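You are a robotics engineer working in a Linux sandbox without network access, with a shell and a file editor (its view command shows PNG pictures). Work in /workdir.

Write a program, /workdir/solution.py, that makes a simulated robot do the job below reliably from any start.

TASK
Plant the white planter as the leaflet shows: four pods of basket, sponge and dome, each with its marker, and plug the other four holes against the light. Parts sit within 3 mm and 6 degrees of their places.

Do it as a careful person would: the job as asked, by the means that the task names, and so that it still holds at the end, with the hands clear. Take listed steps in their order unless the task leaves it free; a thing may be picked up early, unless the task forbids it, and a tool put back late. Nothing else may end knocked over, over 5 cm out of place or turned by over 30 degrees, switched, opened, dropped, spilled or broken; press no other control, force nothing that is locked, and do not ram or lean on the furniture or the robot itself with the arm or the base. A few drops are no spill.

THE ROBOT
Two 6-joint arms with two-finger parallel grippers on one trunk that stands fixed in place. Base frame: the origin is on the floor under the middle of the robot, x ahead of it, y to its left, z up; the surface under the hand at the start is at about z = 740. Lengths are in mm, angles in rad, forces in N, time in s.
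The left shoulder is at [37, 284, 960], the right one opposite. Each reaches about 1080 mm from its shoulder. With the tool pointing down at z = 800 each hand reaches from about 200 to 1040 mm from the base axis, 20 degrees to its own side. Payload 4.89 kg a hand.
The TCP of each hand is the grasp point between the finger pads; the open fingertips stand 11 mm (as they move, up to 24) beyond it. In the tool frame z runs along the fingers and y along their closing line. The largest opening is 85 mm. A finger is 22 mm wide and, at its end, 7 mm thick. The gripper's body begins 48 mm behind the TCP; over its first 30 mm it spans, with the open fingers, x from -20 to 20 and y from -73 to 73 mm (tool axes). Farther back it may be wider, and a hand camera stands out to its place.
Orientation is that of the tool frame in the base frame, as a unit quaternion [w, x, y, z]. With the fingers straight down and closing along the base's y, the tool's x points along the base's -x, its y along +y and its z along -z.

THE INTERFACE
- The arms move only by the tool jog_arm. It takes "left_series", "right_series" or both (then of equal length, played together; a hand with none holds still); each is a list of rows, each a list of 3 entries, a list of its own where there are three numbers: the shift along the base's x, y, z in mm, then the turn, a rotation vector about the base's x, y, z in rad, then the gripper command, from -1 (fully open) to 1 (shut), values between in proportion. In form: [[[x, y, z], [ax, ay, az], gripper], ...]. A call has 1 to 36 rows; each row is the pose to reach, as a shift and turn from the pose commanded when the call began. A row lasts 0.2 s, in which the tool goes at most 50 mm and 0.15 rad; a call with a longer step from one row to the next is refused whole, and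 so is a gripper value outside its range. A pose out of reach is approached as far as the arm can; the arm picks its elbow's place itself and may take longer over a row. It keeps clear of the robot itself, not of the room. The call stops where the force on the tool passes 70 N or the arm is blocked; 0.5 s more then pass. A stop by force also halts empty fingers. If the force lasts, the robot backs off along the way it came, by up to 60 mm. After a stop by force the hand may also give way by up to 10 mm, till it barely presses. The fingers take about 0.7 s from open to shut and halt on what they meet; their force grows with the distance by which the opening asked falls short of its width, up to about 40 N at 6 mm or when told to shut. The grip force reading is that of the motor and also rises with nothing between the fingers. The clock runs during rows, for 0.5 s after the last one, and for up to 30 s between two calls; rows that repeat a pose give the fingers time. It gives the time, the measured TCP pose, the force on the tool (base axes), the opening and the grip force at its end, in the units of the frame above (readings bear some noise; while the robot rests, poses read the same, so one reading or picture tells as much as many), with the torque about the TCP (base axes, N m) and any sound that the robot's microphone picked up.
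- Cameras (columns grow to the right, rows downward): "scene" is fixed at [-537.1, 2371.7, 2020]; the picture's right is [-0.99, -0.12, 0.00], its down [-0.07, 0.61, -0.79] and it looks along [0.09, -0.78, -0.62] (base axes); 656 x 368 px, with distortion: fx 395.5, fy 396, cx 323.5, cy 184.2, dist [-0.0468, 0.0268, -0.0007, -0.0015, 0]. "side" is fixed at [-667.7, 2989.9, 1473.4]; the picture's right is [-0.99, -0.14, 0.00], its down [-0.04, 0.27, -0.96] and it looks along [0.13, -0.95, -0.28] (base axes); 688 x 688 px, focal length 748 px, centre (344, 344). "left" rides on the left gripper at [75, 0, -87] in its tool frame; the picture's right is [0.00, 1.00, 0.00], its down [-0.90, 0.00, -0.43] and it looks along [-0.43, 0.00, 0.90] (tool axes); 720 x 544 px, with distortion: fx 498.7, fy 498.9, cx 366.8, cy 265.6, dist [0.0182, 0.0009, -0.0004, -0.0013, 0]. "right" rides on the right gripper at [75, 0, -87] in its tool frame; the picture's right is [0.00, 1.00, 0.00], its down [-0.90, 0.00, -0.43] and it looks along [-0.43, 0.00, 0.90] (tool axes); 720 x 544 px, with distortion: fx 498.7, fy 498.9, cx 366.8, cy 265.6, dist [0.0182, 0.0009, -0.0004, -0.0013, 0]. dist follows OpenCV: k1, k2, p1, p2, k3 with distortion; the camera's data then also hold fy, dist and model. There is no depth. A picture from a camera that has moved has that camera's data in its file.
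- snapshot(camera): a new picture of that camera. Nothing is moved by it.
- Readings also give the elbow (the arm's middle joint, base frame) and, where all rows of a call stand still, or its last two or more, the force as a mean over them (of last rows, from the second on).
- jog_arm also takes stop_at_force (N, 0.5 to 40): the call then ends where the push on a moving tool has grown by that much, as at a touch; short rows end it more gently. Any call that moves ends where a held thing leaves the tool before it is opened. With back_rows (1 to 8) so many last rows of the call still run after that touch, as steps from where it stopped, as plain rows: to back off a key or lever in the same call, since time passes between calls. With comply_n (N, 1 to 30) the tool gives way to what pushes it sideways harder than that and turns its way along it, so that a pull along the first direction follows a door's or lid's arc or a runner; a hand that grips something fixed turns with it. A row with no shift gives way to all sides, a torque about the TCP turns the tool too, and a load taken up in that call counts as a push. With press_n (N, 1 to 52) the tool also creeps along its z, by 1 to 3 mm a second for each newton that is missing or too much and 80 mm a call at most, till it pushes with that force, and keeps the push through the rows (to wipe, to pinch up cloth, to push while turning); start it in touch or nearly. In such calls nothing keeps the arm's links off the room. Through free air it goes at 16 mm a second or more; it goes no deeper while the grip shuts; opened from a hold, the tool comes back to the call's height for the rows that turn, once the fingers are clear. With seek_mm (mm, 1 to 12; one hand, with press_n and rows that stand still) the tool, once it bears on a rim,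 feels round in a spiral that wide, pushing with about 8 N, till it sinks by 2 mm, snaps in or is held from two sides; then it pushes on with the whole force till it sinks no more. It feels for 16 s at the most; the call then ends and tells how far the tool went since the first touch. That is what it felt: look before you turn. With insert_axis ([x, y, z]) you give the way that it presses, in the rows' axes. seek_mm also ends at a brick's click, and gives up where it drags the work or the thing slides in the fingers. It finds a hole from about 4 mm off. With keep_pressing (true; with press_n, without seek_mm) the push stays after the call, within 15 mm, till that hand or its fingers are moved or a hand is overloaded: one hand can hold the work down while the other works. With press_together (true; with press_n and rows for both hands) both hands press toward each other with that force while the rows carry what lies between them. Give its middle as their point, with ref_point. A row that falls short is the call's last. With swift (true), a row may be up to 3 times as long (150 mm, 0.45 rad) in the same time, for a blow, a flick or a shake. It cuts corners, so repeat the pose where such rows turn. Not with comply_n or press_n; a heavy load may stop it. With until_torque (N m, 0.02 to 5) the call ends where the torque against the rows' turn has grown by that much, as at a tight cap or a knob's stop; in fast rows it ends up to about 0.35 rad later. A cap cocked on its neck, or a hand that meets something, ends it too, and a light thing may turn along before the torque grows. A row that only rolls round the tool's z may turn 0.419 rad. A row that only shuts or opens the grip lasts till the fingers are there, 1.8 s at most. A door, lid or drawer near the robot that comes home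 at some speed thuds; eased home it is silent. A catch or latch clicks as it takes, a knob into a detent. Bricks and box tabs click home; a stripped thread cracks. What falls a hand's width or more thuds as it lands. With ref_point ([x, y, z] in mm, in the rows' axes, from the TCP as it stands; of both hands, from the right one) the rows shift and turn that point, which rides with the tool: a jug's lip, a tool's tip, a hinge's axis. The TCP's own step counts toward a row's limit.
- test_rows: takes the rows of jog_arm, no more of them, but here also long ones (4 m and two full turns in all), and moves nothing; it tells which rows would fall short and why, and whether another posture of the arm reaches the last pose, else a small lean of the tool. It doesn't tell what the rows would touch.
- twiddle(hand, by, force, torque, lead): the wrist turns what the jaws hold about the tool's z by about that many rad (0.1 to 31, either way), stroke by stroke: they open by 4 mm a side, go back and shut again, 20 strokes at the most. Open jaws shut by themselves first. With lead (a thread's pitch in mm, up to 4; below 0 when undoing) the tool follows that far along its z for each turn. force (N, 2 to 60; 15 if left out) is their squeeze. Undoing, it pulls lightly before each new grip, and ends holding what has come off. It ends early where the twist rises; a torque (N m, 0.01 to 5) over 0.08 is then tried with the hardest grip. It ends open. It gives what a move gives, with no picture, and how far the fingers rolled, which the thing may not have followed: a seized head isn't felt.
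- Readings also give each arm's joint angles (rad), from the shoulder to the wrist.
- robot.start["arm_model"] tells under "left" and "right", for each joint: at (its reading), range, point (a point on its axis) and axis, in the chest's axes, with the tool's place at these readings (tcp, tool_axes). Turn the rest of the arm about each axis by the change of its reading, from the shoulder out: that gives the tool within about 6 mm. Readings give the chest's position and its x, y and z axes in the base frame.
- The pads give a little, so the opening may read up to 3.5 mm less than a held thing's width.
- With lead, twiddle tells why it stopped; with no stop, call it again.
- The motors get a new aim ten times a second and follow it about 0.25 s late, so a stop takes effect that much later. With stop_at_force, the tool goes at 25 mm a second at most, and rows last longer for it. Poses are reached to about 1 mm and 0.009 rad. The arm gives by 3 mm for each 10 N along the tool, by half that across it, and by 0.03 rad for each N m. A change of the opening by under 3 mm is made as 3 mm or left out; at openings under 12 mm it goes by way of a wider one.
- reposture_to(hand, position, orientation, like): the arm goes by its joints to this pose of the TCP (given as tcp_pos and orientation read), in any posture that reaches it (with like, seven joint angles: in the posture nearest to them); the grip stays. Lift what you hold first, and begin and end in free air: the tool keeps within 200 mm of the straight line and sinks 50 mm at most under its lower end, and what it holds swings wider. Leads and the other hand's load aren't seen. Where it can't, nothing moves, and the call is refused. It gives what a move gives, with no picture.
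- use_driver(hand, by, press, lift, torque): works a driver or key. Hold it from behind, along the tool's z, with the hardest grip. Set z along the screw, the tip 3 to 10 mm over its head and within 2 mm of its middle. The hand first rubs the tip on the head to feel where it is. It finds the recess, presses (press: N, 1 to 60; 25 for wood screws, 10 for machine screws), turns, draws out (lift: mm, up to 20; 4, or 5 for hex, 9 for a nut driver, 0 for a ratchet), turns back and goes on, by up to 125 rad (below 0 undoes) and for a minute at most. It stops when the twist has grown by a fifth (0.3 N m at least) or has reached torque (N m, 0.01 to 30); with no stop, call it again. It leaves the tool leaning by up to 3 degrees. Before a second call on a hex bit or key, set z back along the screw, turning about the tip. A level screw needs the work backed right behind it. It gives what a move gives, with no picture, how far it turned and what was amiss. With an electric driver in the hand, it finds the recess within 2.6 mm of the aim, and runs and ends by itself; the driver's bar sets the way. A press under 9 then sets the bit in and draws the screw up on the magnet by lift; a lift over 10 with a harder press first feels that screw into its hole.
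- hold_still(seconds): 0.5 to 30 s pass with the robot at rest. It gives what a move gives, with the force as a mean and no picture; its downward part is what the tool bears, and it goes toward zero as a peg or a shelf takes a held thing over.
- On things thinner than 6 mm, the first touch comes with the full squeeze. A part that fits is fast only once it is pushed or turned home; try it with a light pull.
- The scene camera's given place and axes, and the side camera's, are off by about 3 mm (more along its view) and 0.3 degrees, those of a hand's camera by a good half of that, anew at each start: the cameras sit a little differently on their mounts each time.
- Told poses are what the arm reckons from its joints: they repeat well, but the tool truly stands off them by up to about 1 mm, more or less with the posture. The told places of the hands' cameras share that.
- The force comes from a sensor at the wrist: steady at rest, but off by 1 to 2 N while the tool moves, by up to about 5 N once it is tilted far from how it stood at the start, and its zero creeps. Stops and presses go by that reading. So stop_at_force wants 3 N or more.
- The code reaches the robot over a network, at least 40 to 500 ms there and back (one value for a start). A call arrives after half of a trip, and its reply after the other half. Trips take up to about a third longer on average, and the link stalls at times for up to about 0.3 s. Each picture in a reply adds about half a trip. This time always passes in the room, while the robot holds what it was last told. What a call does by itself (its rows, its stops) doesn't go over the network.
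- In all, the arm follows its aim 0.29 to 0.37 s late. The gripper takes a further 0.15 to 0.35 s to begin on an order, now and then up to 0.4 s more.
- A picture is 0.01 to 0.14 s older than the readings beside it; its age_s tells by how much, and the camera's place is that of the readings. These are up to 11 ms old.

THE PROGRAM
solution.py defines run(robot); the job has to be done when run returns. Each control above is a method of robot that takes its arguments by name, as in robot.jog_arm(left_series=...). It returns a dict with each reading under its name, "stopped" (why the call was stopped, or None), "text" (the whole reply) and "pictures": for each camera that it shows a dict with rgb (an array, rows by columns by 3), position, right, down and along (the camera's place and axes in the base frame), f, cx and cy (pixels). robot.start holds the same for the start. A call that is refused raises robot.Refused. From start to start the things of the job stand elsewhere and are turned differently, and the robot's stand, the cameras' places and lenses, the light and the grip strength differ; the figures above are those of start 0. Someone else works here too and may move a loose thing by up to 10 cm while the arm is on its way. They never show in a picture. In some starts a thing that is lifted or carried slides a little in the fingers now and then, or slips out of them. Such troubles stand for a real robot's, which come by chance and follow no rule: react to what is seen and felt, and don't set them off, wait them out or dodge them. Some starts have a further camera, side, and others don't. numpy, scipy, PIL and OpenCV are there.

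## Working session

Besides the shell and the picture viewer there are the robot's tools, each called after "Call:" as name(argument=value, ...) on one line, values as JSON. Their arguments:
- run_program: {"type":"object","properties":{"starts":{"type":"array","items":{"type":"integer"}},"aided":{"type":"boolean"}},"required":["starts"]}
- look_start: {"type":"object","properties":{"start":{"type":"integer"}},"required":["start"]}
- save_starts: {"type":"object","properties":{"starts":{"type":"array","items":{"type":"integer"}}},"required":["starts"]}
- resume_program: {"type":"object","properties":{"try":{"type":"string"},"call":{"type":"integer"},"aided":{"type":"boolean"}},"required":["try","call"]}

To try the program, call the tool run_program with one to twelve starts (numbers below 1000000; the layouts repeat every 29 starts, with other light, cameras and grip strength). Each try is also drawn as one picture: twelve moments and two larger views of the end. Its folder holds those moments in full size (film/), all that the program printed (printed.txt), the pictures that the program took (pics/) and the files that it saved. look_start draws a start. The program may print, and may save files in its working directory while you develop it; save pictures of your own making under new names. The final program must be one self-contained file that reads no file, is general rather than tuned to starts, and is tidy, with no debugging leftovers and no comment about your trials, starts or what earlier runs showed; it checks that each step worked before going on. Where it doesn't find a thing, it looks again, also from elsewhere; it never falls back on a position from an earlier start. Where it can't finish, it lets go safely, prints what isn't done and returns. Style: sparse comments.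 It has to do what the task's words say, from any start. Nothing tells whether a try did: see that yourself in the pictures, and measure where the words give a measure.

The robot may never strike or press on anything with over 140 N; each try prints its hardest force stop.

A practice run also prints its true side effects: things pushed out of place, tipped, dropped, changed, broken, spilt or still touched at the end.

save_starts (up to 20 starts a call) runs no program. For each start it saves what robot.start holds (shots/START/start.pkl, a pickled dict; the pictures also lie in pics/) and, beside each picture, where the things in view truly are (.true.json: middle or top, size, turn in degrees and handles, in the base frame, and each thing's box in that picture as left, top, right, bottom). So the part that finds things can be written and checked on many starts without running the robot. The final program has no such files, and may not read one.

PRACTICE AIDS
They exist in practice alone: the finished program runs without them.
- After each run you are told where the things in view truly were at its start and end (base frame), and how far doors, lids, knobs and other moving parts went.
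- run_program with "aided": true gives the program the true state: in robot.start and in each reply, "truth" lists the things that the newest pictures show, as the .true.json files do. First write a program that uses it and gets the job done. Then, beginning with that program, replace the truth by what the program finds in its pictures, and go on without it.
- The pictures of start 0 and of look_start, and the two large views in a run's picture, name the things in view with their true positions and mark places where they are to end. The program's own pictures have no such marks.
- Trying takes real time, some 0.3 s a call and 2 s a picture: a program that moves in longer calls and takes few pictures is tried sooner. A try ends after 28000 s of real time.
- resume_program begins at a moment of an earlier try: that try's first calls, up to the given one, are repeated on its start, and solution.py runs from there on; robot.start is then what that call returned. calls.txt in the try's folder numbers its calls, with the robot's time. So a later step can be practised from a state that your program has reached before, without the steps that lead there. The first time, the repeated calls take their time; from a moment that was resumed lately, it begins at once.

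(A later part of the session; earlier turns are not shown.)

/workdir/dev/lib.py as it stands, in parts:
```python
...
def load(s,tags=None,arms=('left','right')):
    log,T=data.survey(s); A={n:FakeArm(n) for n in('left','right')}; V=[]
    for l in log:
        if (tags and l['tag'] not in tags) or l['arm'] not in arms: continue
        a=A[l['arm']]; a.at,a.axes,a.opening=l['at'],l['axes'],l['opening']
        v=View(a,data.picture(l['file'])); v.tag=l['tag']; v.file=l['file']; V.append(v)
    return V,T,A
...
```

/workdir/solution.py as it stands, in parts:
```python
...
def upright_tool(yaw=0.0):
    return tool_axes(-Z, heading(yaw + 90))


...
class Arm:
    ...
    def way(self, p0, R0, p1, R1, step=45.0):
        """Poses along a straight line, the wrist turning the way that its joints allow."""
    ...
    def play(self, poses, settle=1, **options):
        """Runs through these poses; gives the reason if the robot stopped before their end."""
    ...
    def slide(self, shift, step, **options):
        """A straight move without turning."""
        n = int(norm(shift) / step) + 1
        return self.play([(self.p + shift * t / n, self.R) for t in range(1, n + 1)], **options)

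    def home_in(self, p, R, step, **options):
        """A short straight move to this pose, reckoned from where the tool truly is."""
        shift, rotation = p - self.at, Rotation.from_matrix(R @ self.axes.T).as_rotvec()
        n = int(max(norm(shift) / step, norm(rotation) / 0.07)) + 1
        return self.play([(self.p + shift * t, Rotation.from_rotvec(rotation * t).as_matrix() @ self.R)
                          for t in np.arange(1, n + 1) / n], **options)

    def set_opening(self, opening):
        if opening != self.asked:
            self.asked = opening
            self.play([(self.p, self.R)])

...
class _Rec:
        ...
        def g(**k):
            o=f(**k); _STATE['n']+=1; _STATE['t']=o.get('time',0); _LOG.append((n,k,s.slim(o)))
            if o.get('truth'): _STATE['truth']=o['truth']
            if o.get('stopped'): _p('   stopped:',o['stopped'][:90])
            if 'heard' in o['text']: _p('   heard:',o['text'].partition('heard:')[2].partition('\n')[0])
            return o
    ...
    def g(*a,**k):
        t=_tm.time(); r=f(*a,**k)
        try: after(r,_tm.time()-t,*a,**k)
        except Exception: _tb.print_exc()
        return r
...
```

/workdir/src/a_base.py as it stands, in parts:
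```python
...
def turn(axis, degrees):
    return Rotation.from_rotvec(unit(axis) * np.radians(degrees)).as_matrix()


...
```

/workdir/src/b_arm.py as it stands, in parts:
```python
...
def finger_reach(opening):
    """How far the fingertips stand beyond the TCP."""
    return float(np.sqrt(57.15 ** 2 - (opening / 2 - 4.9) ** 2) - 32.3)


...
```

View /workdir/runs/014_start0/film.png

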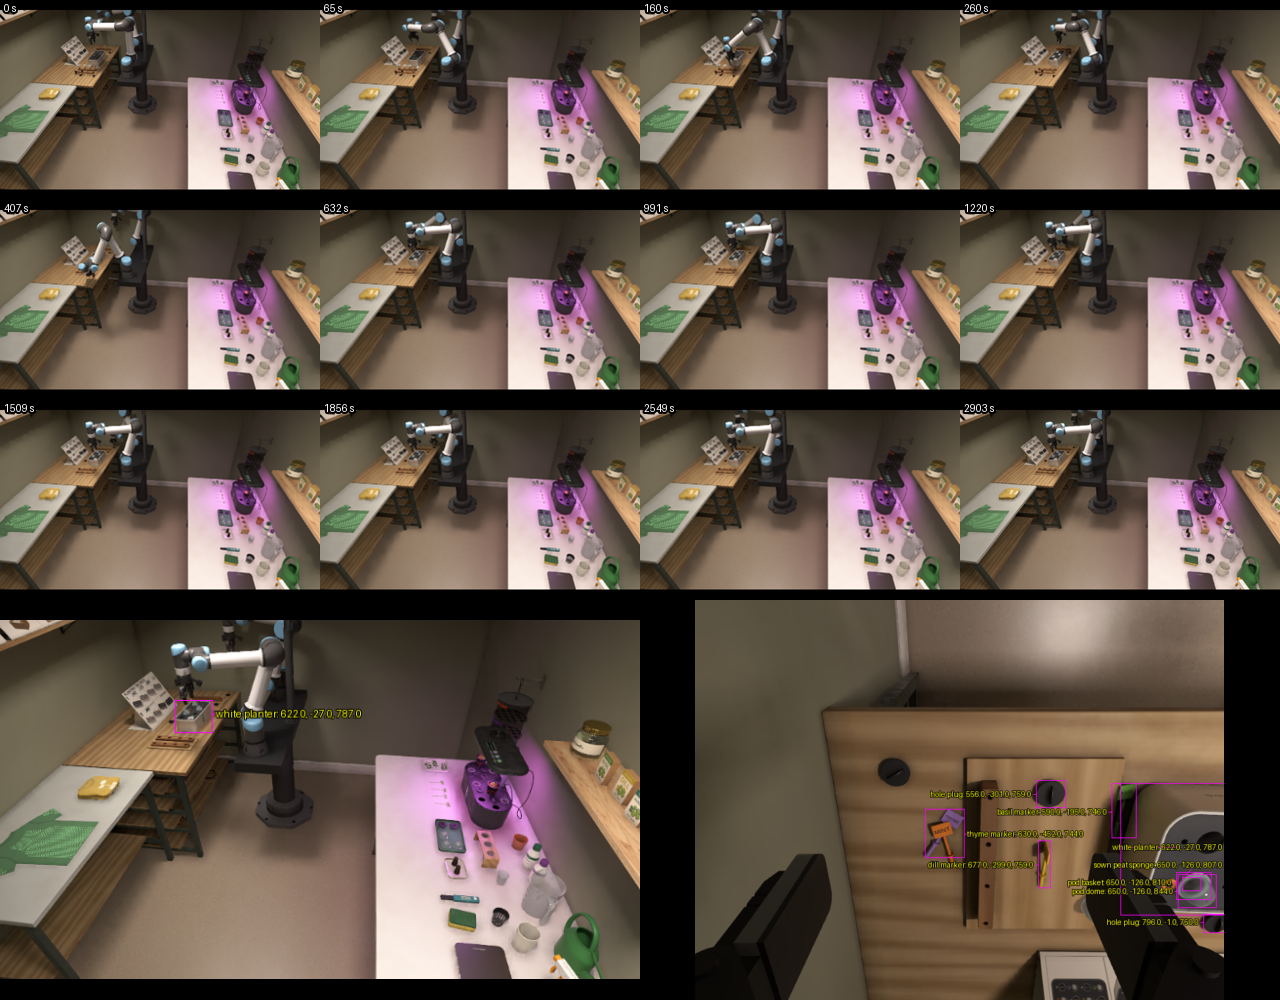

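```bash
cd /workdir && cat > dev/calls.py <<'E'
import pickle,sys,glob,numpy as np
run=glob.glob('/workdir/runs/%s*'%sys.argv[1])[0]
L=pickle.load(open(run+'/log.pkl','rb'))
for rng in sys.argv[2:]:
  a,b=map(int,rng.split(':'))
  for i in range(a,b+1):
    n,k,o=L[i]
    if n=='snapshot': print(i,'snap',k['camera']); continue
    h='left' if 'left_series' in k or k.get('hand')=='left' else 'right'
    rows=k.get(h+'_series',[[[0,0,0],0,0]])
    print(i,'t%.1f'%o['time'],h[0],'n%d'%len(rows),'d',np.round(rows[-1][0],1).tolist(),'ask%.1f'%((1-rows[-1][2])*42.5),{a:b for a,b in k.items() if 'series' not in a} or '',o[h+'_tcp_pos'],'w',o[h+'_grip_width'],'g',o[h+'_gripper_force'],'F',o[h+'_force'],(o['stopped'] or '')[:75],o['text'].partition('heard:')[2].partition('\n')[0])
  print()
E
python dev/calls.py 014 207:214 230:236 251:258 272:279 292:299
```

```text
207 t461.7 r n11 d [26.6, -22.4, -38.0] ask48.0  [495.0, -174.1, 814.1] w 48.3 g 0.0 F [0.1, 0.1, -1.0]  
208 snap right
209 t463.5 r n4 d [0.7, 0.3, -20.3] ask48.0  [495.8, -174.0, 792.8] w 48.3 g 0.0 F [0.9, 0.3, -1.2]  
210 t465.7 r n7 d [0.2, 0.4, -19.1] ask48.0 {'stop_at_force': 5} [495.9, -173.3, 774.5] w 48.3 g 0.1 F [0.2, 0.1, -1.2]  
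211 t467.3 r n2 d [0.0, 0.0, 0.0] ask37.5  [495.9, -173.3, 774.5] w 37.2 g 0.0 F [0.3, -0.1, -1.4]  
212 t469.1 r n2 d [0.0, 0.0, 0.0] ask34.4  [495.9, -173.3, 774.5] w 33.9 g 0.1 F [0.4, 0.0, -1.3]  
213 t470.3 r n2 d [0.0, 0.0, 0.0] ask31.3  [495.9, -173.3, 774.6] w 32.7 g 4.5 F [0.3, -0.2, -1.0]  
214 t473.3 r n11 d [0.0, 0.0, 55.0] ask31.3  [495.9, -173.3, 829.2] w 32.7 g 3.7 F [0.3, -0.3, -1.2]  

230 snap right
231 t508.0 r n4 d [0.8, 0.5, -20.3] ask48.0  [603.2, -251.3, 802.6] w 48.0 g 0.1 F [0.8, -0.4, -1.0]  
232 t510.1 r n7 d [-0.6, -1.3, -19.9] ask48.0 {'stop_at_force': 5} [602.8, -253.2, 782.6] w 48.0 g 0.0 F [0.3, 0.3, -0.9]  
233 t511.7 r n2 d [0.0, 0.0, 0.0] ask37.5  [602.8, -253.2, 782.7] w 37.2 g 0.1 F [0.5, 0.3, -0.8]  
234 t513.5 r n2 d [0.0, 0.0, 0.0] ask34.4  [602.8, -253.2, 782.7] w 33.9 g 0.1 F [0.4, 0.3, -0.9]  
235 t515.4 r n2 d [0.0, 0.0, 0.0] ask31.3  [602.8, -253.2, 782.8] w 32.4 g 5.2 F [0.1, 0.5, -0.5]  
236 t518.4 r n11 d [0.0, 0.0, 55.0] ask31.3  [602.6, -253.4, 837.6] w 32.4 g 5.1 F [0.5, -0.4, -2.0]  

251 t551.9 r n6 d [-2.7, 5.4, -6.3] ask48.0  [695.5, -244.7, 822.8] w 48.3 g 0.2 F [0.8, -0.4, -0.9]  
252 snap right
253 t553.8 r n4 d [0.4, -0.6, -20.4] ask48.0  [695.7, -245.8, 802.5] w 48.3 g 0.1 F [0.6, 0.0, -0.6]  
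254 t556.0 r n7 d [0.4, 0.7, -19.8] ask48.0 {'stop_at_force': 5} [696.1, -245.0, 782.5] w 48.3 g 0.0 F [0.0, -0.2, -0.8]  
255 t557.3 r n2 d [0.0, 0.0, 0.0] ask37.5  [696.0, -245.0, 782.4] w 37.2 g 0.1 F [0.1, 0.0, -1.0]  
256 t559.2 r n2 d [0.0, 0.0, 0.0] ask34.4  [696.0, -245.0, 782.4] w 34.5 g 0.1 F [0.1, 0.0, -0.9]  
257 t561.0 r n2 d [0.0, 0.0, 0.0] ask31.3  [696.0, -245.0, 782.6] w 32.4 g 3.6 F [-0.1, 0.0, -0.5]  
258 t564.0 r n11 d [0.0, 0.0, 55.0] ask31.3  [696.1, -244.5, 837.5] w 32.4 g 3.2 F [0.8, -0.4, -1.9]  

272 t594.1 r n18 d [7.8, 36.2, -38.1] ask48.0  [752.5, -212.6, 822.8] w 48.3 g 0.1 F [0.5, -0.6, -0.7]  
273 snap right
274 t596.0 r n4 d [0.9, -0.3, -20.2] ask48.0  [753.0, -212.7, 802.3] w 48.3 g 0.2 F [0.4, -0.1, -0.9]  
275 t598.2 r n7 d [0.4, -0.2, -19.6] ask48.0 {'stop_at_force': 5} [753.5, -212.5, 782.5] w 48.3 g 0.1 F [1.0, -0.1, -0.4]  
276 t599.8 r n2 d [0.0, 0.0, 0.0] ask37.5  [753.4, -212.4, 782.5] w 37.2 g 0.1 F [0.9, -0.3, -0.4]  
277 t601.0 r n2 d [0.0, 0.0, 0.0] ask34.4  [753.5, -212.5, 782.6] w 34.5 g 0.1 F [1.1, -0.2, -0.5]  
278 t602.9 r n2 d [0.0, 0.0, 0.0] ask31.3  [753.5, -213.0, 783.0] w 32.1 g 0.2 F [1.0, 0.1, -0.4] stopped in row 2 (right hand): the held thing left the tool; the commanded   crack
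279 t604.5 r n2 d [0.0, 0.0, 0.0] ask44.1  [753.5, -213.0, 783.0] w 44.1 g 0.0 F [0.9, 0.2, -0.4]  

292 t637.1 r n10 d [9.4, -7.1, -43.8] ask48.0  [753.2, -213.0, 822.0] w 47.7 g 0.1 F [1.1, -0.7, -1.0]  
293 snap right
294 t639.1 r n4 d [0.2, -0.8, -19.3] ask48.0  [753.2, -213.7, 803.2] w 47.7 g 0.0 F [-0.2, -0.2, -0.5]  
295 t641.3 r n7 d [-0.0, -0.1, -20.5] ask48.0 {'stop_at_force': 5} [753.4, -213.6, 782.7] w 47.7 g 0.0 F [0.3, -0.5, -0.7]  
296 t642.9 r n2 d [0.0, 0.0, 0.0] ask37.5  [753.4, -213.5, 782.8] w 37.5 g 0.1 F [0.5, -0.4, -0.7]  
297 t644.0 r n2 d [0.0, 0.0, 0.0] ask34.4  [753.4, -213.5, 782.8] w 34.8 g 0.1 F [0.4, -0.3, -0.9]  
298 t645.9 r n2 d [0.0, 0.0, 0.0] ask31.3  [753.4, -213.5, 782.8] w 31.5 g 0.0 F [0.3, -0.3, -0.9]  
299 t647.5 r n2 d [0.0, 0.0, 0.0] ask43.5  [753.4, -213.5, 782.8] w 43.5 g 0.1 F [0.4, -0.4, -0.7]  
```

```bash
cd /workdir && cat dev/mont.py; sed -n 230,400p runs/014_start0/printed.txt | grep -v "scan\|no free way\|examine plug\|release plug\|plan c3" | cut -c1-150 | head -90
```

```text
import cv2,glob,sys,numpy as np
# usage: mont.py run cols scale [first last] [x0 y0 x1 y1]
run=glob.glob(f'/workdir/runs/{sys.argv[1]}*')[0]; cols=int(sys.argv[2]); sc=float(sys.argv[3])
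f=[x for x in sorted(glob.glob(run+'/pics/*.png')) if not x.split('/')[-1].startswith('000')]
if len(sys.argv)>4:
    a=sys.argv[4]
    f=[f[int(i)] for i in a.split(',')] if ':' not in a else f[int(a.split(':')[0]):int(a.split(':')[1])]
box=[int(v) for v in sys.argv[5:9]] if len(sys.argv)>5 else [0,0,720,544]
im=[]
for x in f:
    a=cv2.imread(x)[box[1]:box[3],box[0]:box[2]]
    a=cv2.resize(a,None,fx=sc,fy=sc,interpolation=cv2.INTER_AREA if sc<1 else cv2.INTER_CUBIC)
    cv2.putText(a,x.split('/')[-1][:-4],(3,13),0,.45,(0,255,0),1); im.append(a)
while len(im)%cols: im.append(im[0]*0)
cv2.imwrite('/workdir/pics/m.png',np.vstack([np.hstack(im[i:i+cols]) for i in range(0,len(im),cols)]))
[858 1919] took ask0.0 w2.4 f33.9 [11.3 -0.  26.8]
[860 1924]    stopped: stopped in row 10 (right hand): the force on the tool changed by as much as was asked; the
[876 0] examine basil  [552.1, -385.0, 794.0] t0 az0 m0.08 sunk  | true d[1.1, -1.0, 0.0] t0 y-90
[876 0] plan c1.0 w3 open24 tool tilt 0 lean 0 twist 100 site 0 0.5s
[884 1986] took ask0.0 w2.7 f34.4 [ 0.1  0.1 49.8]
[886 0] held [-1.4 -0.7  1.5] rot2.3 m0.44  | true d[0.6, -0.4, -1.3] t0 y-92
[887 1992]    stopped: stopped in row 10 (right hand): the held thing left the tool; the commanded pose is now th
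[887 1992]    heard:  thud
Trying again: the basil marker slipped out of the fingers
[887 1992] release basil  [617.8, -158.0, 948.5] t1 az-98 m0.44 F [-0.3, 0.6, -1.5] w0.0
Trying again: no loose basil marker is in sight
Trying again: no loose basil marker is in sight
Trying again: no loose basil marker is in sight
Trying again: no loose basil marker is in sight
Trying again: no loose basil marker is in sight
[945 0] examine dill m [624.3, -385.1, 794.0] t0 az0 m0.11 sunk  | true d[1.3, -1.1, 0.0] t0 y-90
[945 0] plan c1.1 w3 open24 tool tilt 0 lean 0 twist 101 site 3 0.6s
Trying again: the dill marker is no longer where it was
[962 0] examine dill m [624.0, -385.1, 794.0] t0 az0 m0.12 sunk  | true d[1.0, -1.1, 0.0] t0 y-90
[962 0] plan c1.1 w3 open24 tool tilt 0 lean 0 twist 98 site 3 0.1s
[970 2209] took ask0.0 w2.7 f34.5 [-0.5  0.2 49.9]
[972 0] held [-2.3 -0.7  2.4] rot2.7 m0.50  | true d[-0.3, -1.2, -3.2] t0 y-92
[974 0] deck [-0.06 -0.74 -0.02] 152
[976 2220]    stopped: stopped in row 7 (right hand): the force on the tool changed by as much as was asked; the 
[979 0] held [-1.3 -0.5  1.5] rot0.6 m0.40  | true d[0.6, -0.0, -4.1] t3 y-92
[981 0] deck [ 0.09 -0.7  -0.03] 149
[983 2232]    stopped: stopped in row 5 (right hand): the force on the tool changed by as much as was asked; the 
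[986 0] held [-0.5 -0.2  1.1] rot0.5 m0.37  | true d[1.4, 0.8, -5.7] t3 y-92
[988 0] deck [-0.   -0.7  -0.01] 151
[990 2245]    stopped: stopped in row 6 (right hand): the force on the tool changed by as much as was asked; the 
Trying again: the dill marker did not go into its hole
[993 2257] release dill m [680.1, -299.8, 773.9] t58 az-180 m0.37 F [-2.7, 5.9, 1.9] w2.7
Trying again: the dill marker is no longer where it was
Trying again: the dill marker is no longer where it was
Trying again: the dill marker is no longer where it was
[1050 0] examine dill m [678.7, -300.3, 759.5] t79 az-180 m0.39  | true d[1.7, -1.3, 0.5] t80 y180
[1050 0] plan c11.7 w5 open14 tool tilt 45 lean 40 twist -11 site 3 0.2s
Trying again: the dill marker is no longer where it was
[1065 0] examine thyme  [696.4, -384.8, 794.0] t0 az0 m0.11 sunk  | true d[1.4, -0.8, 0.0] t0 y-90
[1065 0] plan c1.1 w3 open24 tool tilt 0 lean 0 twist 97 site 4 0.3s
[1073 2460] took ask0.0 w2.7 f34.3 [-0.1 -0.1 49.5]
[1075 0] held [-2.5 -0.4  0.7] rot4.1 m0.18  | true d[0.5, -0.2, -0.4] t0 y-93
[1077 0] deck [ 0.9  -0.76  0.05] 141
[1079 2470]    stopped: stopped in row 5 (right hand): the force on the tool changed by as much as was asked; the 
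[1082 0] held [ 0.3 -0.2 -0.1] rot0.1 m0.14  | true d[0.4, -0.7, -0.5] t4 y-93
[1084 0] deck [ 0.8  -0.75  0.02] 140
[1086 2485]    stopped: stopped in row 7 (right hand): the force on the tool changed by as much as was asked; the 
[1089 0] held [ 0.3 -0.1  0.3] rot0.1 m0.15  | true d[0.3, -0.7, -0.1] t4 y-93
[1091 0] deck [ 0.66 -0.72  0.01] 139
[1093 2500]    stopped: stopped in row 9 (right hand): the force on the tool changed by as much as was asked; the 
Trying again: the thyme marker did not go into its hole
[1097 2514]    stopped: stopped in row 10 (right hand): the force on the tool changed by as much as was asked; the
[1097 2514] release thyme  [619.8, -450.5, 764.9] t61 az150 m0.15 F [-2.6, 4.4, -1.7] w2.7
Trying again: no loose thyme marker is in sight
Trying again: no loose thyme marker is in sight
Trying again: no loose thyme marker is in sight
Trying again: no loose thyme marker is in sight
Trying again: no loose thyme marker is in sight
[1154 0] examine mint m [768.3, -385.0, 794.0] t0 az0 m0.12 sunk  | true d[1.3, -1.0, 0.0] t0 y-90
[1154 0] plan c1.2 w3 open24 tool tilt 0 lean 0 twist 98 site 7 0.3s
Trying again: the mint marker is no longer where it was
[1171 0] examine mint m [768.4, -385.2, 794.0] t0 az0 m0.11 sunk  | true d[1.4, -1.2, 0.0] t0 y-90
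[1171 0] plan c1.1 w3 open24 tool tilt 0 lean 0 twist -82 site 7 0.1s
[1178 2710] took ask0.0 w2.7 f34.2 [-0.4  0.2 49.9]
[1181 0] held [-1.3 -0.8  2.7] rot3.0 m0.53  | true d[0.0, 0.3, -2.8] t0 y87
[1183 0] deck [ 0.26 -0.38  0.05] 87
[1185 2726]    stopped: stopped in row 6 (right hand): the force on the tool changed by as much as was asked; the 
[1188 0] held [-1.6 -0.4  3.3] rot1.6 m0.52  | true d[0.3, 1.6, -6.8] t3 y87
[1190 0] deck [ 0.25 -0.52  0.07] 87
[1192 2740]    stopped: stopped in row 6 (right hand): the force on the tool changed by as much as was asked; the 
[1195 0] held [-0.6 -0.3  1.5] rot0.2 m0.52  | true d[1.0, 2.3, -7.6] t5 y88
[1197 0] deck [ 0.52 -0.53  0.07] 85
[1199 2753]    stopped: stopped in row 7 (right hand): the force on the tool changed by as much as was asked; the 
Trying again: the mint marker did not go into its hole
[1203 2766]    stopped: stopped in row 10 (right hand): the force on the tool changed by as much as was asked; the
[1203 2766] release mint m [650.3, -450.2, 769.8] t57 az150 m0.52 F [-1.7, 3.5, -1.5] w2.7
Trying again: no loose mint marker is in sight
Trying again: no loose mint marker is in sight
Trying again: no loose mint marker is in sight
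Trying again: no loose mint marker is in sight
[1252 2903] end real 1448s cpu 471s
```

```bash
cd /workdir && cat > dev/x.sh <<'E'
#!/bin/bash
# x.sh exp.py : solution.py = src a..y + experiment
cd /workdir; cat src/[a-y]_*.py > solution.py; echo >> solution.py; cat $1 >> solution.py; python -m py_compile solution.py
E
chmod +x dev/x.sh; cat > dev/e_dome.py <<'E'
def run(robot):
    arm=Arm(robot,'right')
    arm.play(arm.way(arm.p,arm.R,np.array([520,-280,1080.]),upright_tool()))
    T=robot.snapshot(camera='right')['truth']; T=T['things'] if isinstance(T,dict) else T
    last={}
    f=robot.jog_arm
    class R:
        def jog_arm(s,**k):
            o=f(**k); last['o']=o; return o
    arm.robot=R()
    for k,t in enumerate([t for t in T if t['name']=='pod dome' and t['tilt']<2]):
        p=np.array(t['centre'])+[0.5,-0.7,17.6]
        arm.set_opening(44.)
        arm.play(arm.way(arm.p,arm.R,p+70*Z,upright_tool()),settle=2)
        arm.home_in(p,upright_tool(),8,settle=2)
        out=[]
        def close(a):
            arm.set_opening(a+3.3); arm.set_opening(a)
            c='crack' in last['o']['text']
            out.append('%.1f:%.1f/%.1f%s'%(a,arm.opening,arm.squeeze,'!' if c else '')); return c
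        if k%2==0:
            for yaw in (0,7,14,21,28,35):
                arm.set_opening(38.); arm.home_in(p,upright_tool(yaw),8); 
                if close(32.4): break
            out.append('|')
        for a in np.arange(32.6,27,-0.35):
            if close(a): break
        print(t['centre'],t['yaw'],' '.join(out))
        arm.set_opening(44.); arm.slide(70*Z,20)
E
dev/x.sh dev/e_dome.py
```

```text
(no output)
```

Call:
run_program(starts=[0,1], aided=true)

```text
start 0: the program ran to its end; ended at 198 s after 129 calls; force stops 0; side effects: pl dome broken; pl dome broken; picture: runs/015_start0/film.png
truly, at the start (base frame, mm): white planter middle [622.0, -27.0, 787.0], turned -92.0 degrees; pod basket middle [514.0, 239.0, 773.0], turned -110.0 degrees; sown peat sponge middle [517.0, 385.0, 750.0], turned 177.0 degrees; pod dome middle [495.0, -172.0, 756.0], turned 31.0 degrees; hole plug middle [529.0, -290.0, 759.0], turned 65.0 degrees; basil marker middle [551.0, -384.0, 794.0], turned -90.0 degrees; pod basket middle [632.0, 217.0, 773.0], turned -109.0 degrees; sown peat sponge middle [690.0, 382.0, 750.0], turned -22.0 degrees; pod dome middle [602.0, -252.0, 765.0], turned 154.0 degrees; hole plug middle [623.0, -317.0, 759.0], turned -65.0 degrees; dill marker middle [623.0, -384.0, 794.0], turned -90.0 degrees; pod basket middle [702.0, 213.0, 773.0], turned -102.0 degrees; sown peat sponge middle [695.0, 326.0, 768.0], turned -90.0 degrees; pod dome middle [695.0, -244.0, 765.0], turned -90.0 degrees; hole plug middle [695.0, -317.0, 759.0], turned -40.0 degrees; thyme marker middle [695.0, -384.0, 794.0], turned -90.0 degrees
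truly, at the end (base frame, mm): white planter middle [622.0, -27.0, 787.0], turned -92.0 degrees; pod basket middle [514.0, 239.0, 773.0], turned -110.0 degrees; sown peat sponge middle [517.0, 385.0, 750.0], turned 177.0 degrees; pod dome middle [494.0, -173.0, 756.0], turned 32.0 degrees; pod basket middle [632.0, 217.0, 773.0], turned -109.0 degrees; sown peat sponge middle [690.0, 382.0, 750.0], turned -22.0 degrees; pod dome middle [642.0, -246.0, 765.0], turned 156.0 degrees; hole plug middle [623.0, -317.0, 759.0], turned -65.0 degrees; pod basket middle [702.0, 213.0, 773.0], turned -102.0 degrees; sown peat sponge middle [695.0, 326.0, 768.0], turned -90.0 degrees; pod dome middle [695.0, -245.0, 765.0], turned -90.0 degrees; hole plug middle [695.0, -317.0, 759.0], turned -40.0 degrees; pod basket middle [787.0, 216.0, 773.0], turned 63.0 degrees; sown peat sponge middle [771.0, 355.0, 768.0], turned 139.0 degrees; pod dome middle [752.0, -212.0, 765.0], turned -13.0 degrees; hole plug middle [767.0, -317.0, 759.0], turned -15.0 degrees
[495.0, -172.0, 756.0] 31.0 32.4:33.3/2.2 32.4:32.7/2.5 32.4:32.7/0.0! | 32.6:32.7/0.1 32.2:32.7/0.0 31.9:31.5/0.1 31.5:31.5/0.2 31.2:31.5/0.0 30.8:30.9/0.0 30.5:30.9/0.1 30.1:30.9/0.2 29.8:30.0/0.9 29.4:30.0/0.2 29.1:29.7/1.6 28.7:29.7/0.5 28.4:29.1/1.7 28.0:29.1/2.7 27.7:28.8/3.0 27.3:37.2/0.0 27.0:27.3/0.0
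[602.0, -252.0, 765.0] 154.0 32.6:33.3/0.1 32.2:32.1/0.1 31.9:32.1/0.1 31.5:31.2/0.0 31.2:31.2/0.0 30.8:31.2/0.1 30.5:30.0/0.0 30.1:30.0/0.0 29.8:30.0/0.0 29.4:29.1/0.1 29.1:29.1/0.0 28.7:29.1/0.0 28.4:27.9/0.0 28.0:27.9/0.1 27.7:27.9/0.0 27.3:27.3/0.1 27.0:27.3/0.0
[695.0, -244.0, 765.0] -90.0 32.4:33.3/2.8 32.4:33.3/3.2 32.4:33.3/1.2 32.4:33.3/3.2 32.4:33.3/3.7 32.4:32.7/2.8 | 32.6:33.3/1.7 32.2:32.7/2.3 31.9:32.7/3.2 31.5:32.7/3.8 31.2:39.3/1.4!

start 1: the program ran to its end; ended at 147 s after 93 calls; force stops 0; side effects: pl dome broken; picture: runs/015_start1/film.png
truly, at the start (base frame, mm): white planter middle [546.0, 10.0, 787.0], turned -81.0 degrees; pod basket middle [359.0, 188.0, 755.0], turned -42.0 degrees; sown peat sponge middle [449.0, 360.0, 768.0], turned -55.0 degrees; pod basket middle [473.0, 251.0, 773.0], turned -90.0 degrees; sown peat sponge middle [488.0, 382.0, 750.0], turned -157.0 degrees; pod dome middle [479.0, -260.0, 765.0], turned -91.0 degrees; pod basket middle [545.0, 251.0, 773.0], turned -90.0 degrees; sown peat sponge middle [545.0, 326.0, 768.0], turned -90.0 degrees; pod dome middle [551.0, -233.0, 765.0], turned -69.0 degrees; hole plug middle [549.0, -334.0, 759.0], turned -41.0 degrees; thyme marker middle [547.0, -401.0, 794.0], turned -91.0 degrees; pod basket middle [617.0, 251.0, 773.0], turned -90.0 degrees; sown peat sponge middle [617.0, 326.0, 768.0], turned -90.0 degrees; pod dome middle [623.0, -263.0, 765.0], turned -91.0 degrees; hole plug middle [621.0, -336.0, 759.0], turned -16.0 degrees; mint marker middle [619.0, -403.0, 794.0], turned -91.0 degrees
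truly, at the end (base frame, mm): white planter middle [546.0, 10.0, 787.0], turned -81.0 degrees; pod basket middle [359.0, 188.0, 755.0], turned -42.0 degrees; sown peat sponge middle [449.0, 360.0, 768.0], turned -55.0 degrees; pod basket middle [473.0, 251.0, 773.0], turned -90.0 degrees; sown peat sponge middle [488.0, 382.0, 750.0], turned -157.0 degrees; pod dome middle [479.0, -262.0, 765.0], turned -93.0 degrees; hole plug middle [477.0, -333.0, 759.0], turned -66.0 degrees; pod basket middle [545.0, 251.0, 773.0], turned -90.0 degrees; sown peat sponge middle [545.0, 326.0, 768.0], turned -90.0 degrees; pod dome middle [551.0, -234.0, 765.0], turned -69.0 degrees; hole plug middle [549.0, -334.0, 759.0], turned -41.0 degrees; thyme marker middle [547.0, -401.0, 794.0], turned -91.0 degrees; pod basket middle [617.0, 251.0, 773.0], turned -90.0 degrees; sown peat sponge middle [617.0, 326.0, 768.0], turned -90.0 degrees; pod dome middle [623.0, -263.0, 765.0], turned -91.0 degrees; hole plug middle [621.0, -336.0, 759.0], turned -16.0 degrees
[479.0, -260.0, 765.0] -91.0 32.4:33.3/3.1 32.4:32.8/2.9 32.4:32.8/3.2 32.4:33.3/2.6 32.4:33.3/3.0 32.4:32.8/2.5 | 32.6:32.8/1.3 32.2:32.8/3.2 31.9:32.5/2.8 31.5:32.5/3.7 31.2:32.5/3.5 30.8:32.5/3.8 30.5:32.5/5.0 30.1:31.6/3.5 29.8:31.6/4.0 29.4:30.8/5.7 29.1:31.1/5.1 28.7:28.8/0.0!
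[551.0, -233.0, 765.0] -69.0 32.6:33.6/1.9 32.2:33.3/3.0 31.9:33.3/3.7 31.5:33.3/3.8 31.2:32.8/3.4 30.8:32.5/5.6 30.5:32.8/5.4 30.1:31.9/4.6 29.8:31.9/4.9 29.4:31.6/8.5 29.1:31.6/8.4 28.7:31.1/9.5 28.4:31.1/9.1 28.0:31.1/11.4 27.7:31.1/11.6 27.3:30.8/11.1 27.0:30.8/11.9
```

```bash
cd /workdir && cat > dev/e_dome.py <<'E'
STR=[('flange',-9.1-3.0,38.2,46.),('high',-1.5,32.3,38.),('base',-5.8,32.3,38.),('flange',-9.1-3.0,38.2,46.)]
def run(robot):
    arm=Arm(robot,'right')
    arm.play(arm.way(arm.p,arm.R,np.array([560,-280,1100.]),upright_tool()))
    T=robot.snapshot(camera='right')['truth']; T=T['things'] if isinstance(T,dict) else T
    last={}
    f=robot.jog_arm
    class R:
        def jog_arm(s,**k):
            o=f(**k); last['o']=o; return o
    arm.robot=R()
    for k,t in enumerate([t for t in T if t['name']=='pod dome' and t['tilt']<2]):
        name,tip,ask,wide=STR[k]
        p=np.array(t['centre'])+[0,0,tip+finger_reach(ask)]
        arm.set_opening(50.)
        arm.play(arm.way(arm.p,arm.R,p+70*Z,upright_tool(-40)),settle=2)
        arm.home_in(p,upright_tool(-40),8,settle=2)
        out=[]
        for i in range(24):
            arm.asked=ask+3.4; arm.play([(arm.p,arm.R)]*3+[(arm.p,turn(Z,3.7)@arm.R)])
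            if 'crack' in last['o']['text']: out.append('OPEN!'); break
            arm.set_opening(ask)
            c='crack' in last['o']['text']
            out.append('%.1f/%.1f%s'%(arm.opening,arm.squeeze,'!' if c else ''))
            if c: break
        print(name,t['centre'],t['yaw'],' '.join(out))
        arm.set_opening(50.); arm.slide(70*Z,20)
E
dev/x.sh dev/e_dome.py
```

```text
(no output)
```

Call:
run_program(starts=[0,2,6], aided=true)

```text
start 0: the program ran to its end; ended at 126 s after 71 calls; force stops 0; side effects: pl dome broken; pl dome broken; picture: runs/016_start0/film.png
truly, at the start (base frame, mm): white planter middle [622.0, -27.0, 787.0], turned -92.0 degrees; pod basket middle [514.0, 239.0, 773.0], turned -110.0 degrees; sown peat sponge middle [517.0, 385.0, 750.0], turned 177.0 degrees; pod dome middle [495.0, -172.0, 756.0], turned 31.0 degrees; hole plug middle [529.0, -290.0, 759.0], turned 65.0 degrees; basil marker middle [551.0, -384.0, 794.0], turned -90.0 degrees; pod basket middle [632.0, 217.0, 773.0], turned -109.0 degrees; sown peat sponge middle [690.0, 382.0, 750.0], turned -22.0 degrees; pod dome middle [602.0, -252.0, 765.0], turned 154.0 degrees; hole plug middle [623.0, -317.0, 759.0], turned -65.0 degrees; dill marker middle [623.0, -384.0, 794.0], turned -90.0 degrees; pod basket middle [702.0, 213.0, 773.0], turned -102.0 degrees; sown peat sponge middle [695.0, 326.0, 768.0], turned -90.0 degrees; pod dome middle [695.0, -244.0, 765.0], turned -90.0 degrees; hole plug middle [695.0, -317.0, 759.0], turned -40.0 degrees; thyme marker middle [695.0, -384.0, 794.0], turned -90.0 degrees
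truly, at the end (base frame, mm): white planter middle [624.0, -27.0, 787.0], turned -92.0 degrees; pod basket middle [514.0, 239.0, 773.0], turned -110.0 degrees; sown peat sponge middle [517.0, 385.0, 750.0], turned 177.0 degrees; pod dome middle [495.0, -172.0, 756.0], turned 31.0 degrees; pod basket middle [632.0, 217.0, 773.0], turned -109.0 degrees; sown peat sponge middle [690.0, 382.0, 750.0], turned -22.0 degrees; pod dome middle [602.0, -252.0, 765.0], turned 154.0 degrees; hole plug middle [623.0, -317.0, 759.0], turned -65.0 degrees; pod basket middle [702.0, 213.0, 773.0], turned -102.0 degrees; sown peat sponge middle [695.0, 326.0, 768.0], turned -90.0 degrees; pod dome middle [695.0, -244.0, 765.0], turned -90.0 degrees; hole plug middle [695.0, -317.0, 759.0], turned -40.0 degrees; thyme marker middle [695.0, -384.0, 794.0], turned -90.0 degrees; pod basket middle [787.0, 216.0, 773.0], turned 63.0 degrees; sown peat sponge middle [771.0, 355.0, 768.0], turned 139.0 degrees; pod dome middle [752.0, -212.0, 765.0], turned -13.0 degrees
flange [495.0, -172.0, 756.0] 31.0 38.4/0.8 38.7/0.5 38.7/0.1 38.7/0.1 38.7/0.1 38.7/0.2 38.4/1.3 38.4/0.8 38.7/0.9 38.4/0.0 38.4/0.1 38.7/0.8 38.7/0.4 38.4/1.3 38.4/0.9 38.4/0.1 38.4/0.5 38.7/0.9 38.7/0.5 38.4/0.6 38.4/0.8 38.4/0.0 38.4/0.4 38.7/1.3
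high [602.0, -252.0, 765.0] 154.0 32.4/0.1!
base [695.0, -244.0, 765.0] -90.0 33.3/1.8 33.3/3.3 35.1/1.4!

start 2: the program ran to its end; ended at 181 s after 109 calls; force stops 0; side effects: pl dome broken; pl dome broken; picture: runs/016_start2/film.png
truly, at the start (base frame, mm): white planter middle [505.0, -2.0, 787.0], turned -65.0 degrees; pod basket middle [398.0, 217.0, 773.0], turned -112.0 degrees; sown peat sponge middle [370.0, 308.0, 768.0], turned -43.0 degrees; pod basket middle [473.0, 251.0, 773.0], turned -90.0 degrees; sown peat sponge middle [473.0, 326.0, 768.0], turned -90.0 degrees; pod basket middle [550.0, 285.0, 773.0], turned 76.0 degrees; sown peat sponge middle [538.0, 386.0, 750.0], turned 19.0 degrees; pod dome middle [540.0, -245.0, 765.0], turned -86.0 degrees; hole plug middle [545.0, -318.0, 759.0], turned -36.0 degrees; thyme marker middle [549.0, -384.0, 794.0], turned -86.0 degrees; pod basket middle [617.0, 251.0, 773.0], turned -90.0 degrees; sown peat sponge middle [617.0, 326.0, 768.0], turned -90.0 degrees; pod dome middle [611.0, -240.0, 765.0], turned -86.0 degrees; hole plug middle [616.0, -313.0, 759.0], turned -11.0 degrees; mint marker middle [621.0, -380.0, 794.0], turned -86.0 degrees; dome board middle [508.0, -312.0, 759.0], turned -86.0 degrees
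truly, at the end (base frame, mm): white planter middle [505.0, -2.0, 787.0], turned -65.0 degrees; pod basket middle [398.0, 217.0, 773.0], turned -112.0 degrees; sown peat sponge middle [370.0, 308.0, 768.0], turned -43.0 degrees; pod basket middle [473.0, 251.0, 773.0], turned -90.0 degrees; sown peat sponge middle [473.0, 326.0, 768.0], turned -90.0 degrees; pod basket middle [550.0, 285.0, 773.0], turned 76.0 degrees; sown peat sponge middle [538.0, 386.0, 750.0], turned 19.0 degrees; pod dome middle [539.0, -245.0, 765.0], turned -86.0 degrees; hole plug middle [545.0, -318.0, 759.0], turned -36.0 degrees; pod basket middle [617.0, 251.0, 773.0], turned -90.0 degrees; sown peat sponge middle [617.0, 326.0, 768.0], turned -90.0 degrees; pod dome middle [611.0, -240.0, 765.0], turned -86.0 degrees; hole plug middle [616.0, -313.0, 759.0], turned -11.0 degrees; dome board middle [508.0, -312.0, 759.0], turned -86.0 degrees; planting leaflet middle [831.0, -28.0, 873.0], turned -84.0 degrees; basket board middle [509.0, 286.0, 752.0], turned -90.0 degrees
flange [468.0, -250.0, 765.0] -86.0 38.4/0.5 38.4/0.0 38.4/0.1 38.9/0.3 38.9/0.0 38.4/1.1 38.9/0.0 38.9/0.1 38.9/0.1 38.9/0.0 38.9/0.6 38.4/0.7 38.9/0.7 38.9/0.1 38.9/0.0 38.9/0.1 38.9/0.6 38.4/1.4 38.9/0.7 38.9/0.1 38.9/0.1 38.9/0.2 38.9/0.3 38.4/1.1
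high [540.0, -245.0, 765.0] -86.0 32.9/0.5 33.1/0.9 33.1/1.4 33.1/2.3 33.6/0.1!
base [611.0, -240.0, 765.0] -86.0 33.1/1.2 33.1/1.5 42.5/0.1 32.4/0.1 32.4/0.0 32.4/0.0 32.4/0.0 32.4/0.1 32.4/0.0 32.4/0.0 32.9/0.6 32.9/0.1 32.4/1.0 32.9/0.8 32.9/0.0 32.9/0.5 32.9/1.3 35.3/0.1!

start 6: the program ran to its end; ended at 133 s after 77 calls; force stops 0; side effects: pl dome broken; pl dome broken; picture: runs/016_start6/film.png
truly, at the start (base frame, mm): white planter middle [525.0, 19.0, 787.0], turned -104.0 degrees; pod basket middle [451.0, 251.0, 773.0], turned -90.0 degrees; sown peat sponge middle [451.0, 326.0, 768.0], turned -90.0 degrees; pod dome middle [452.0, -230.0, 765.0], turned -95.0 degrees; hole plug middle [415.0, -293.0, 759.0], turned -28.0 degrees; basil marker middle [441.0, -370.0, 794.0], turned -95.0 degrees; pod basket middle [523.0, 251.0, 773.0], turned -90.0 degrees; sown peat sponge middle [490.0, 390.0, 750.0], turned -173.0 degrees; pod dome middle [524.0, -236.0, 765.0], turned -95.0 degrees; hole plug middle [518.0, -309.0, 759.0], turned -70.0 degrees; dill marker middle [512.0, -376.0, 794.0], turned -95.0 degrees; pod basket middle [595.0, 251.0, 773.0], turned -90.0 degrees; sown peat sponge middle [589.0, 382.0, 750.0], turned 1.0 degrees; pod dome middle [618.0, -184.0, 756.0], turned 95.0 degrees; hole plug middle [590.0, -315.0, 759.0], turned -45.0 degrees; thyme marker middle [584.0, -382.0, 794.0], turned -95.0 degrees
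truly, at the end (base frame, mm): white planter middle [525.0, 19.0, 787.0], turned -104.0 degrees; pod basket middle [451.0, 251.0, 773.0], turned -90.0 degrees; sown peat sponge middle [451.0, 326.0, 768.0], turned -90.0 degrees; pod dome middle [452.0, -230.0, 765.0], turned -95.0 degrees; hole plug middle [415.0, -293.0, 759.0], turned -28.0 degrees; pod basket middle [523.0, 251.0, 773.0], turned -90.0 degrees; sown peat sponge middle [490.0, 390.0, 750.0], turned -173.0 degrees; pod dome middle [524.0, -236.0, 765.0], turned -95.0 degrees; hole plug middle [518.0, -309.0, 759.0], turned -70.0 degrees; pod basket middle [595.0, 251.0, 773.0], turned -90.0 degrees; sown peat sponge middle [589.0, 382.0, 750.0], turned 1.0 degrees; pod dome middle [618.0, -184.0, 756.0], turned 95.0 degrees; hole plug middle [590.0, -315.0, 759.0], turned -45.0 degrees; pod basket middle [667.0, 251.0, 773.0], turned -90.0 degrees; sown peat sponge middle [667.0, 326.0, 768.0], turned -90.0 degrees; pod dome middle [671.0, -210.0, 765.0], turned 174.0 degrees
flange [452.0, -230.0, 765.0] -95.0 38.4/1.0 38.9/0.7 38.9/0.5 38.9/0.3 38.4/1.5 38.4/1.0 38.4/0.4 38.9/0.5 38.9/0.2 38.9/0.4 38.4/1.4 38.4/0.7 38.4/0.1 38.9/0.7 38.9/0.6 38.9/0.6 38.4/1.4 38.4/0.8 38.4/0.1 38.9/0.8 38.9/0.8 38.4/1.3 38.4/0.8 38.4/0.9
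high [524.0, -236.0, 765.0] -95.0 33.1/1.3 36.0/0.1!
base [618.0, -184.0, 756.0] 95.0 33.1/1.1 32.9/2.1 33.1/2.1 33.1/2.1 32.9/0.1!
```

```bash
cd /workdir && cat > dev/e_dome.py <<'E'
STR=[('flange',-12.1,37.3,0,0),('lean',-4,31.8,20,0),('flangedown',-12.1,37.5,0,0.3),('flange',-12.1,36.5,0,0)]
def run(robot):
    arm=Arm(robot,'right')
    arm.play(arm.way(arm.p,arm.R,np.array([560,-280,1100.]),upright_tool()))
    T=robot.snapshot(camera='right')['truth']; T=T['things'] if isinstance(T,dict) else T
    last={}
    f=robot.jog_arm
    class R:
        def jog_arm(s,**k):
            o=f(**k); last['o']=o; return o
    arm.robot=R()
    for k,t in enumerate([t for t in T if t['name']=='pod dome' and t['tilt']<2]):
        name,tip,ask,lean,dec=STR[k]
        c0=np.array(t['centre'])+[0,0,tip]
        def pose(yaw):
            R=turn(Z,yaw)@turn(Y,-lean)@upright_tool(); return c0-R[:,2]*finger_reach(ask)+Z*11*np.sin(np.radians(lean))*0.6,R
        p,R0=pose(-40)
        arm.set_opening(50.)
        arm.play(arm.way(arm.p,arm.R,p+70*Z,R0),settle=2)
        arm.home_in(p,R0,8,settle=2)
        out=[]
        for i in range(24):
            arm.asked=max(ask+3.4,42 if name!='lean' else 36); arm.play([(arm.p,arm.R)]*3+[pose(-40+3.7*i)])
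            if 'crack' in last['o']['text']: out.append('OPEN!'); break
            arm.set_opening(ask-dec*i)
            c='crack' in last['o']['text']
            out.append('%.1f/%.1f%s'%(arm.opening,arm.squeeze,'!' if c else ''))
            if c: break
        print(name,t['centre'],t['yaw'],' '.join(out))
        arm.set_opening(50.); arm.slide(70*Z,20)
E
dev/x.sh dev/e_dome.py
```

```text
(no output)
```

Call:
run_program(starts=[2,6], aided=true)

```text
start 2: the program ran to its end; ended at 149 s after 85 calls; force stops 0; side effects: pl dome broken; pl dome broken; picture: runs/017_start2/film.png
truly, at the start (base frame, mm): white planter middle [505.0, -2.0, 787.0], turned -65.0 degrees; pod basket middle [398.0, 217.0, 773.0], turned -112.0 degrees; sown peat sponge middle [370.0, 308.0, 768.0], turned -43.0 degrees; pod basket middle [473.0, 251.0, 773.0], turned -90.0 degrees; sown peat sponge middle [473.0, 326.0, 768.0], turned -90.0 degrees; pod basket middle [550.0, 285.0, 773.0], turned 76.0 degrees; sown peat sponge middle [538.0, 386.0, 750.0], turned 19.0 degrees; pod dome middle [540.0, -245.0, 765.0], turned -86.0 degrees; hole plug middle [545.0, -318.0, 759.0], turned -36.0 degrees; thyme marker middle [549.0, -384.0, 794.0], turned -86.0 degrees; pod basket middle [617.0, 251.0, 773.0], turned -90.0 degrees; sown peat sponge middle [617.0, 326.0, 768.0], turned -90.0 degrees; pod dome middle [611.0, -240.0, 765.0], turned -86.0 degrees; hole plug middle [616.0, -313.0, 759.0], turned -11.0 degrees; mint marker middle [621.0, -380.0, 794.0], turned -86.0 degrees; dome board middle [508.0, -312.0, 759.0], turned -86.0 degrees
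truly, at the end (base frame, mm): white planter middle [505.0, -2.0, 787.0], turned -65.0 degrees; pod basket middle [398.0, 217.0, 773.0], turned -112.0 degrees; sown peat sponge middle [370.0, 308.0, 768.0], turned -43.0 degrees; pod basket middle [473.0, 251.0, 773.0], turned -90.0 degrees; sown peat sponge middle [473.0, 326.0, 768.0], turned -90.0 degrees; pod dome middle [468.0, -250.0, 765.0], turned -85.0 degrees; pod basket middle [550.0, 285.0, 773.0], turned 76.0 degrees; sown peat sponge middle [538.0, 386.0, 750.0], turned 19.0 degrees; pod dome middle [540.0, -245.0, 765.0], turned -86.0 degrees; hole plug middle [545.0, -318.0, 759.0], turned -36.0 degrees; pod basket middle [617.0, 251.0, 773.0], turned -90.0 degrees; sown peat sponge middle [617.0, 326.0, 768.0], turned -90.0 degrees; pod dome middle [610.0, -240.0, 765.0], turned -87.0 degrees; hole plug middle [616.0, -313.0, 759.0], turned -11.0 degrees; dome board middle [508.0, -312.0, 759.0], turned -86.0 degrees; planting leaflet middle [831.0, -28.0, 873.0], turned -84.0 degrees
flange [468.0, -250.0, 765.0] -86.0 38.4/1.2 37.9/1.6 38.4/0.8 37.9/0.9 38.4/1.0 37.2/0.0 37.2/0.1 37.2/0.1 37.2/0.0 37.2/0.0 37.2/0.0 37.2/0.9 37.7/0.1 37.7/0.0 37.7/0.0 37.7/0.0 37.9/1.2 37.9/0.9 37.7/1.1 37.9/0.7 37.7/1.0 37.9/0.6 38.4/1.1 37.9/1.6
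lean [540.0, -245.0, 765.0] -86.0 32.9/1.6 32.4/1.3 32.4/2.6 32.9/2.1 32.9/2.6 32.9/2.4 32.9/2.6 32.9/2.7 32.4/1.4 35.3/0.3!
flangedown [611.0, -240.0, 765.0] -86.0 40.3/0.4!

start 6: the program ran to its end; ended at 94 s after 42 calls; force stops 0; side effects: pl dome broken; pl dome broken; pl dome broken; picture: runs/017_start6/film.png
truly, at the start (base frame, mm): white planter middle [525.0, 19.0, 787.0], turned -104.0 degrees; pod basket middle [451.0, 251.0, 773.0], turned -90.0 degrees; sown peat sponge middle [451.0, 326.0, 768.0], turned -90.0 degrees; pod dome middle [452.0, -230.0, 765.0], turned -95.0 degrees; hole plug middle [415.0, -293.0, 759.0], turned -28.0 degrees; basil marker middle [441.0, -370.0, 794.0], turned -95.0 degrees; pod basket middle [523.0, 251.0, 773.0], turned -90.0 degrees; sown peat sponge middle [490.0, 390.0, 750.0], turned -173.0 degrees; pod dome middle [524.0, -236.0, 765.0], turned -95.0 degrees; hole plug middle [518.0, -309.0, 759.0], turned -70.0 degrees; dill marker middle [512.0, -376.0, 794.0], turned -95.0 degrees; pod basket middle [595.0, 251.0, 773.0], turned -90.0 degrees; sown peat sponge middle [589.0, 382.0, 750.0], turned 1.0 degrees; pod dome middle [618.0, -184.0, 756.0], turned 95.0 degrees; hole plug middle [590.0, -315.0, 759.0], turned -45.0 degrees; thyme marker middle [584.0, -382.0, 794.0], turned -95.0 degrees
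truly, at the end (base frame, mm): white planter middle [525.0, 19.0, 787.0], turned -104.0 degrees; pod basket middle [451.0, 251.0, 773.0], turned -90.0 degrees; sown peat sponge middle [451.0, 326.0, 768.0], turned -90.0 degrees; pod dome middle [456.0, -217.0, 765.0], turned -96.0 degrees; hole plug middle [418.0, -280.0, 759.0], turned -29.0 degrees; pod basket middle [523.0, 251.0, 773.0], turned -90.0 degrees; sown peat sponge middle [490.0, 390.0, 750.0], turned -173.0 degrees; pod dome middle [527.0, -224.0, 765.0], turned -96.0 degrees; hole plug middle [520.0, -296.0, 759.0], turned -71.0 degrees; pod basket middle [595.0, 251.0, 773.0], turned -90.0 degrees; sown peat sponge middle [589.0, 382.0, 750.0], turned 1.0 degrees; pod dome middle [622.0, -171.0, 756.0], turned 95.0 degrees; hole plug middle [592.0, -304.0, 759.0], turned -46.0 degrees; pod basket middle [667.0, 251.0, 773.0], turned -90.0 degrees; sown peat sponge middle [667.0, 326.0, 768.0], turned -90.0 degrees; pod dome middle [674.0, -201.0, 765.0], turned 173.0 degrees
flange [452.0, -230.0, 765.0] -95.0 37.6/1.8 37.9/0.6 37.2/0.1!
lean [524.0, -236.0, 765.0] -95.0 33.1/0.1!
flangedown [618.0, -184.0, 756.0] 95.0 38.4/4.7 39.1/5.8 39.1/6.8 38.4/7.5 39.1/8.2 38.4/9.9 38.4/11.6 35.5/0.1 41.2/20.9 OPEN!
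```

```bash
cd /workdir && head -22 runs/017_start2/calls.txt | tr '\n' ';'; cat > dev/e_dome2.py <<'E'
def run(robot):
    S=robot.start; g=lambda a:1-a/42.5
    def st(o): return '%.1f/%.1f F%s %s %s'%(o['right_grip_width'],o['right_gripper_force'],o['right_force'],o['right_tcp_pos'],(o['stopped'] or '')[:70])+(' CRACK' if 'crack' in o['text'] else '')
    print(st(S))
    for i in range(6):
        robot.snapshot(camera='right')
        o=robot.jog_arm(right_series=[[[0,0,0],[0,0,0],g(42)]]*3+[[[0,0,0],[0,0,.0646],g(42)]]*2); print('open',st(o))
        o=robot.jog_arm(right_series=[[[0,0,0],[0,0,0],g(37.3)]]*2); print('  close',st(o))
    print(o['text'])
E
cp dev/e_dome2.py solution.py
```

```text
1 1.8 s jog_arm;2 1.8 s snapshot;3 3.6 s jog_arm;4 6.1 s jog_arm;5 8.9 s jog_arm;6 11.2 s jog_arm;7 12.6 s jog_arm;8 14.7 s jog_arm;9 16.0 s jog_arm;10 17.9 s jog_arm;11 19.2 s jog_arm;12 20.9 s jog_arm;13 22.4 s jog_arm;14 24.4 s jog_arm;15 26.4 s jog_arm;16 28.5 s jog_arm;17 30.0 s jog_arm;18 32.0 s jog_arm;19 33.5 s jog_arm;20 35.6 s jog_arm;21 37.1 s jog_arm;22 39.0 s jog_arm;
```

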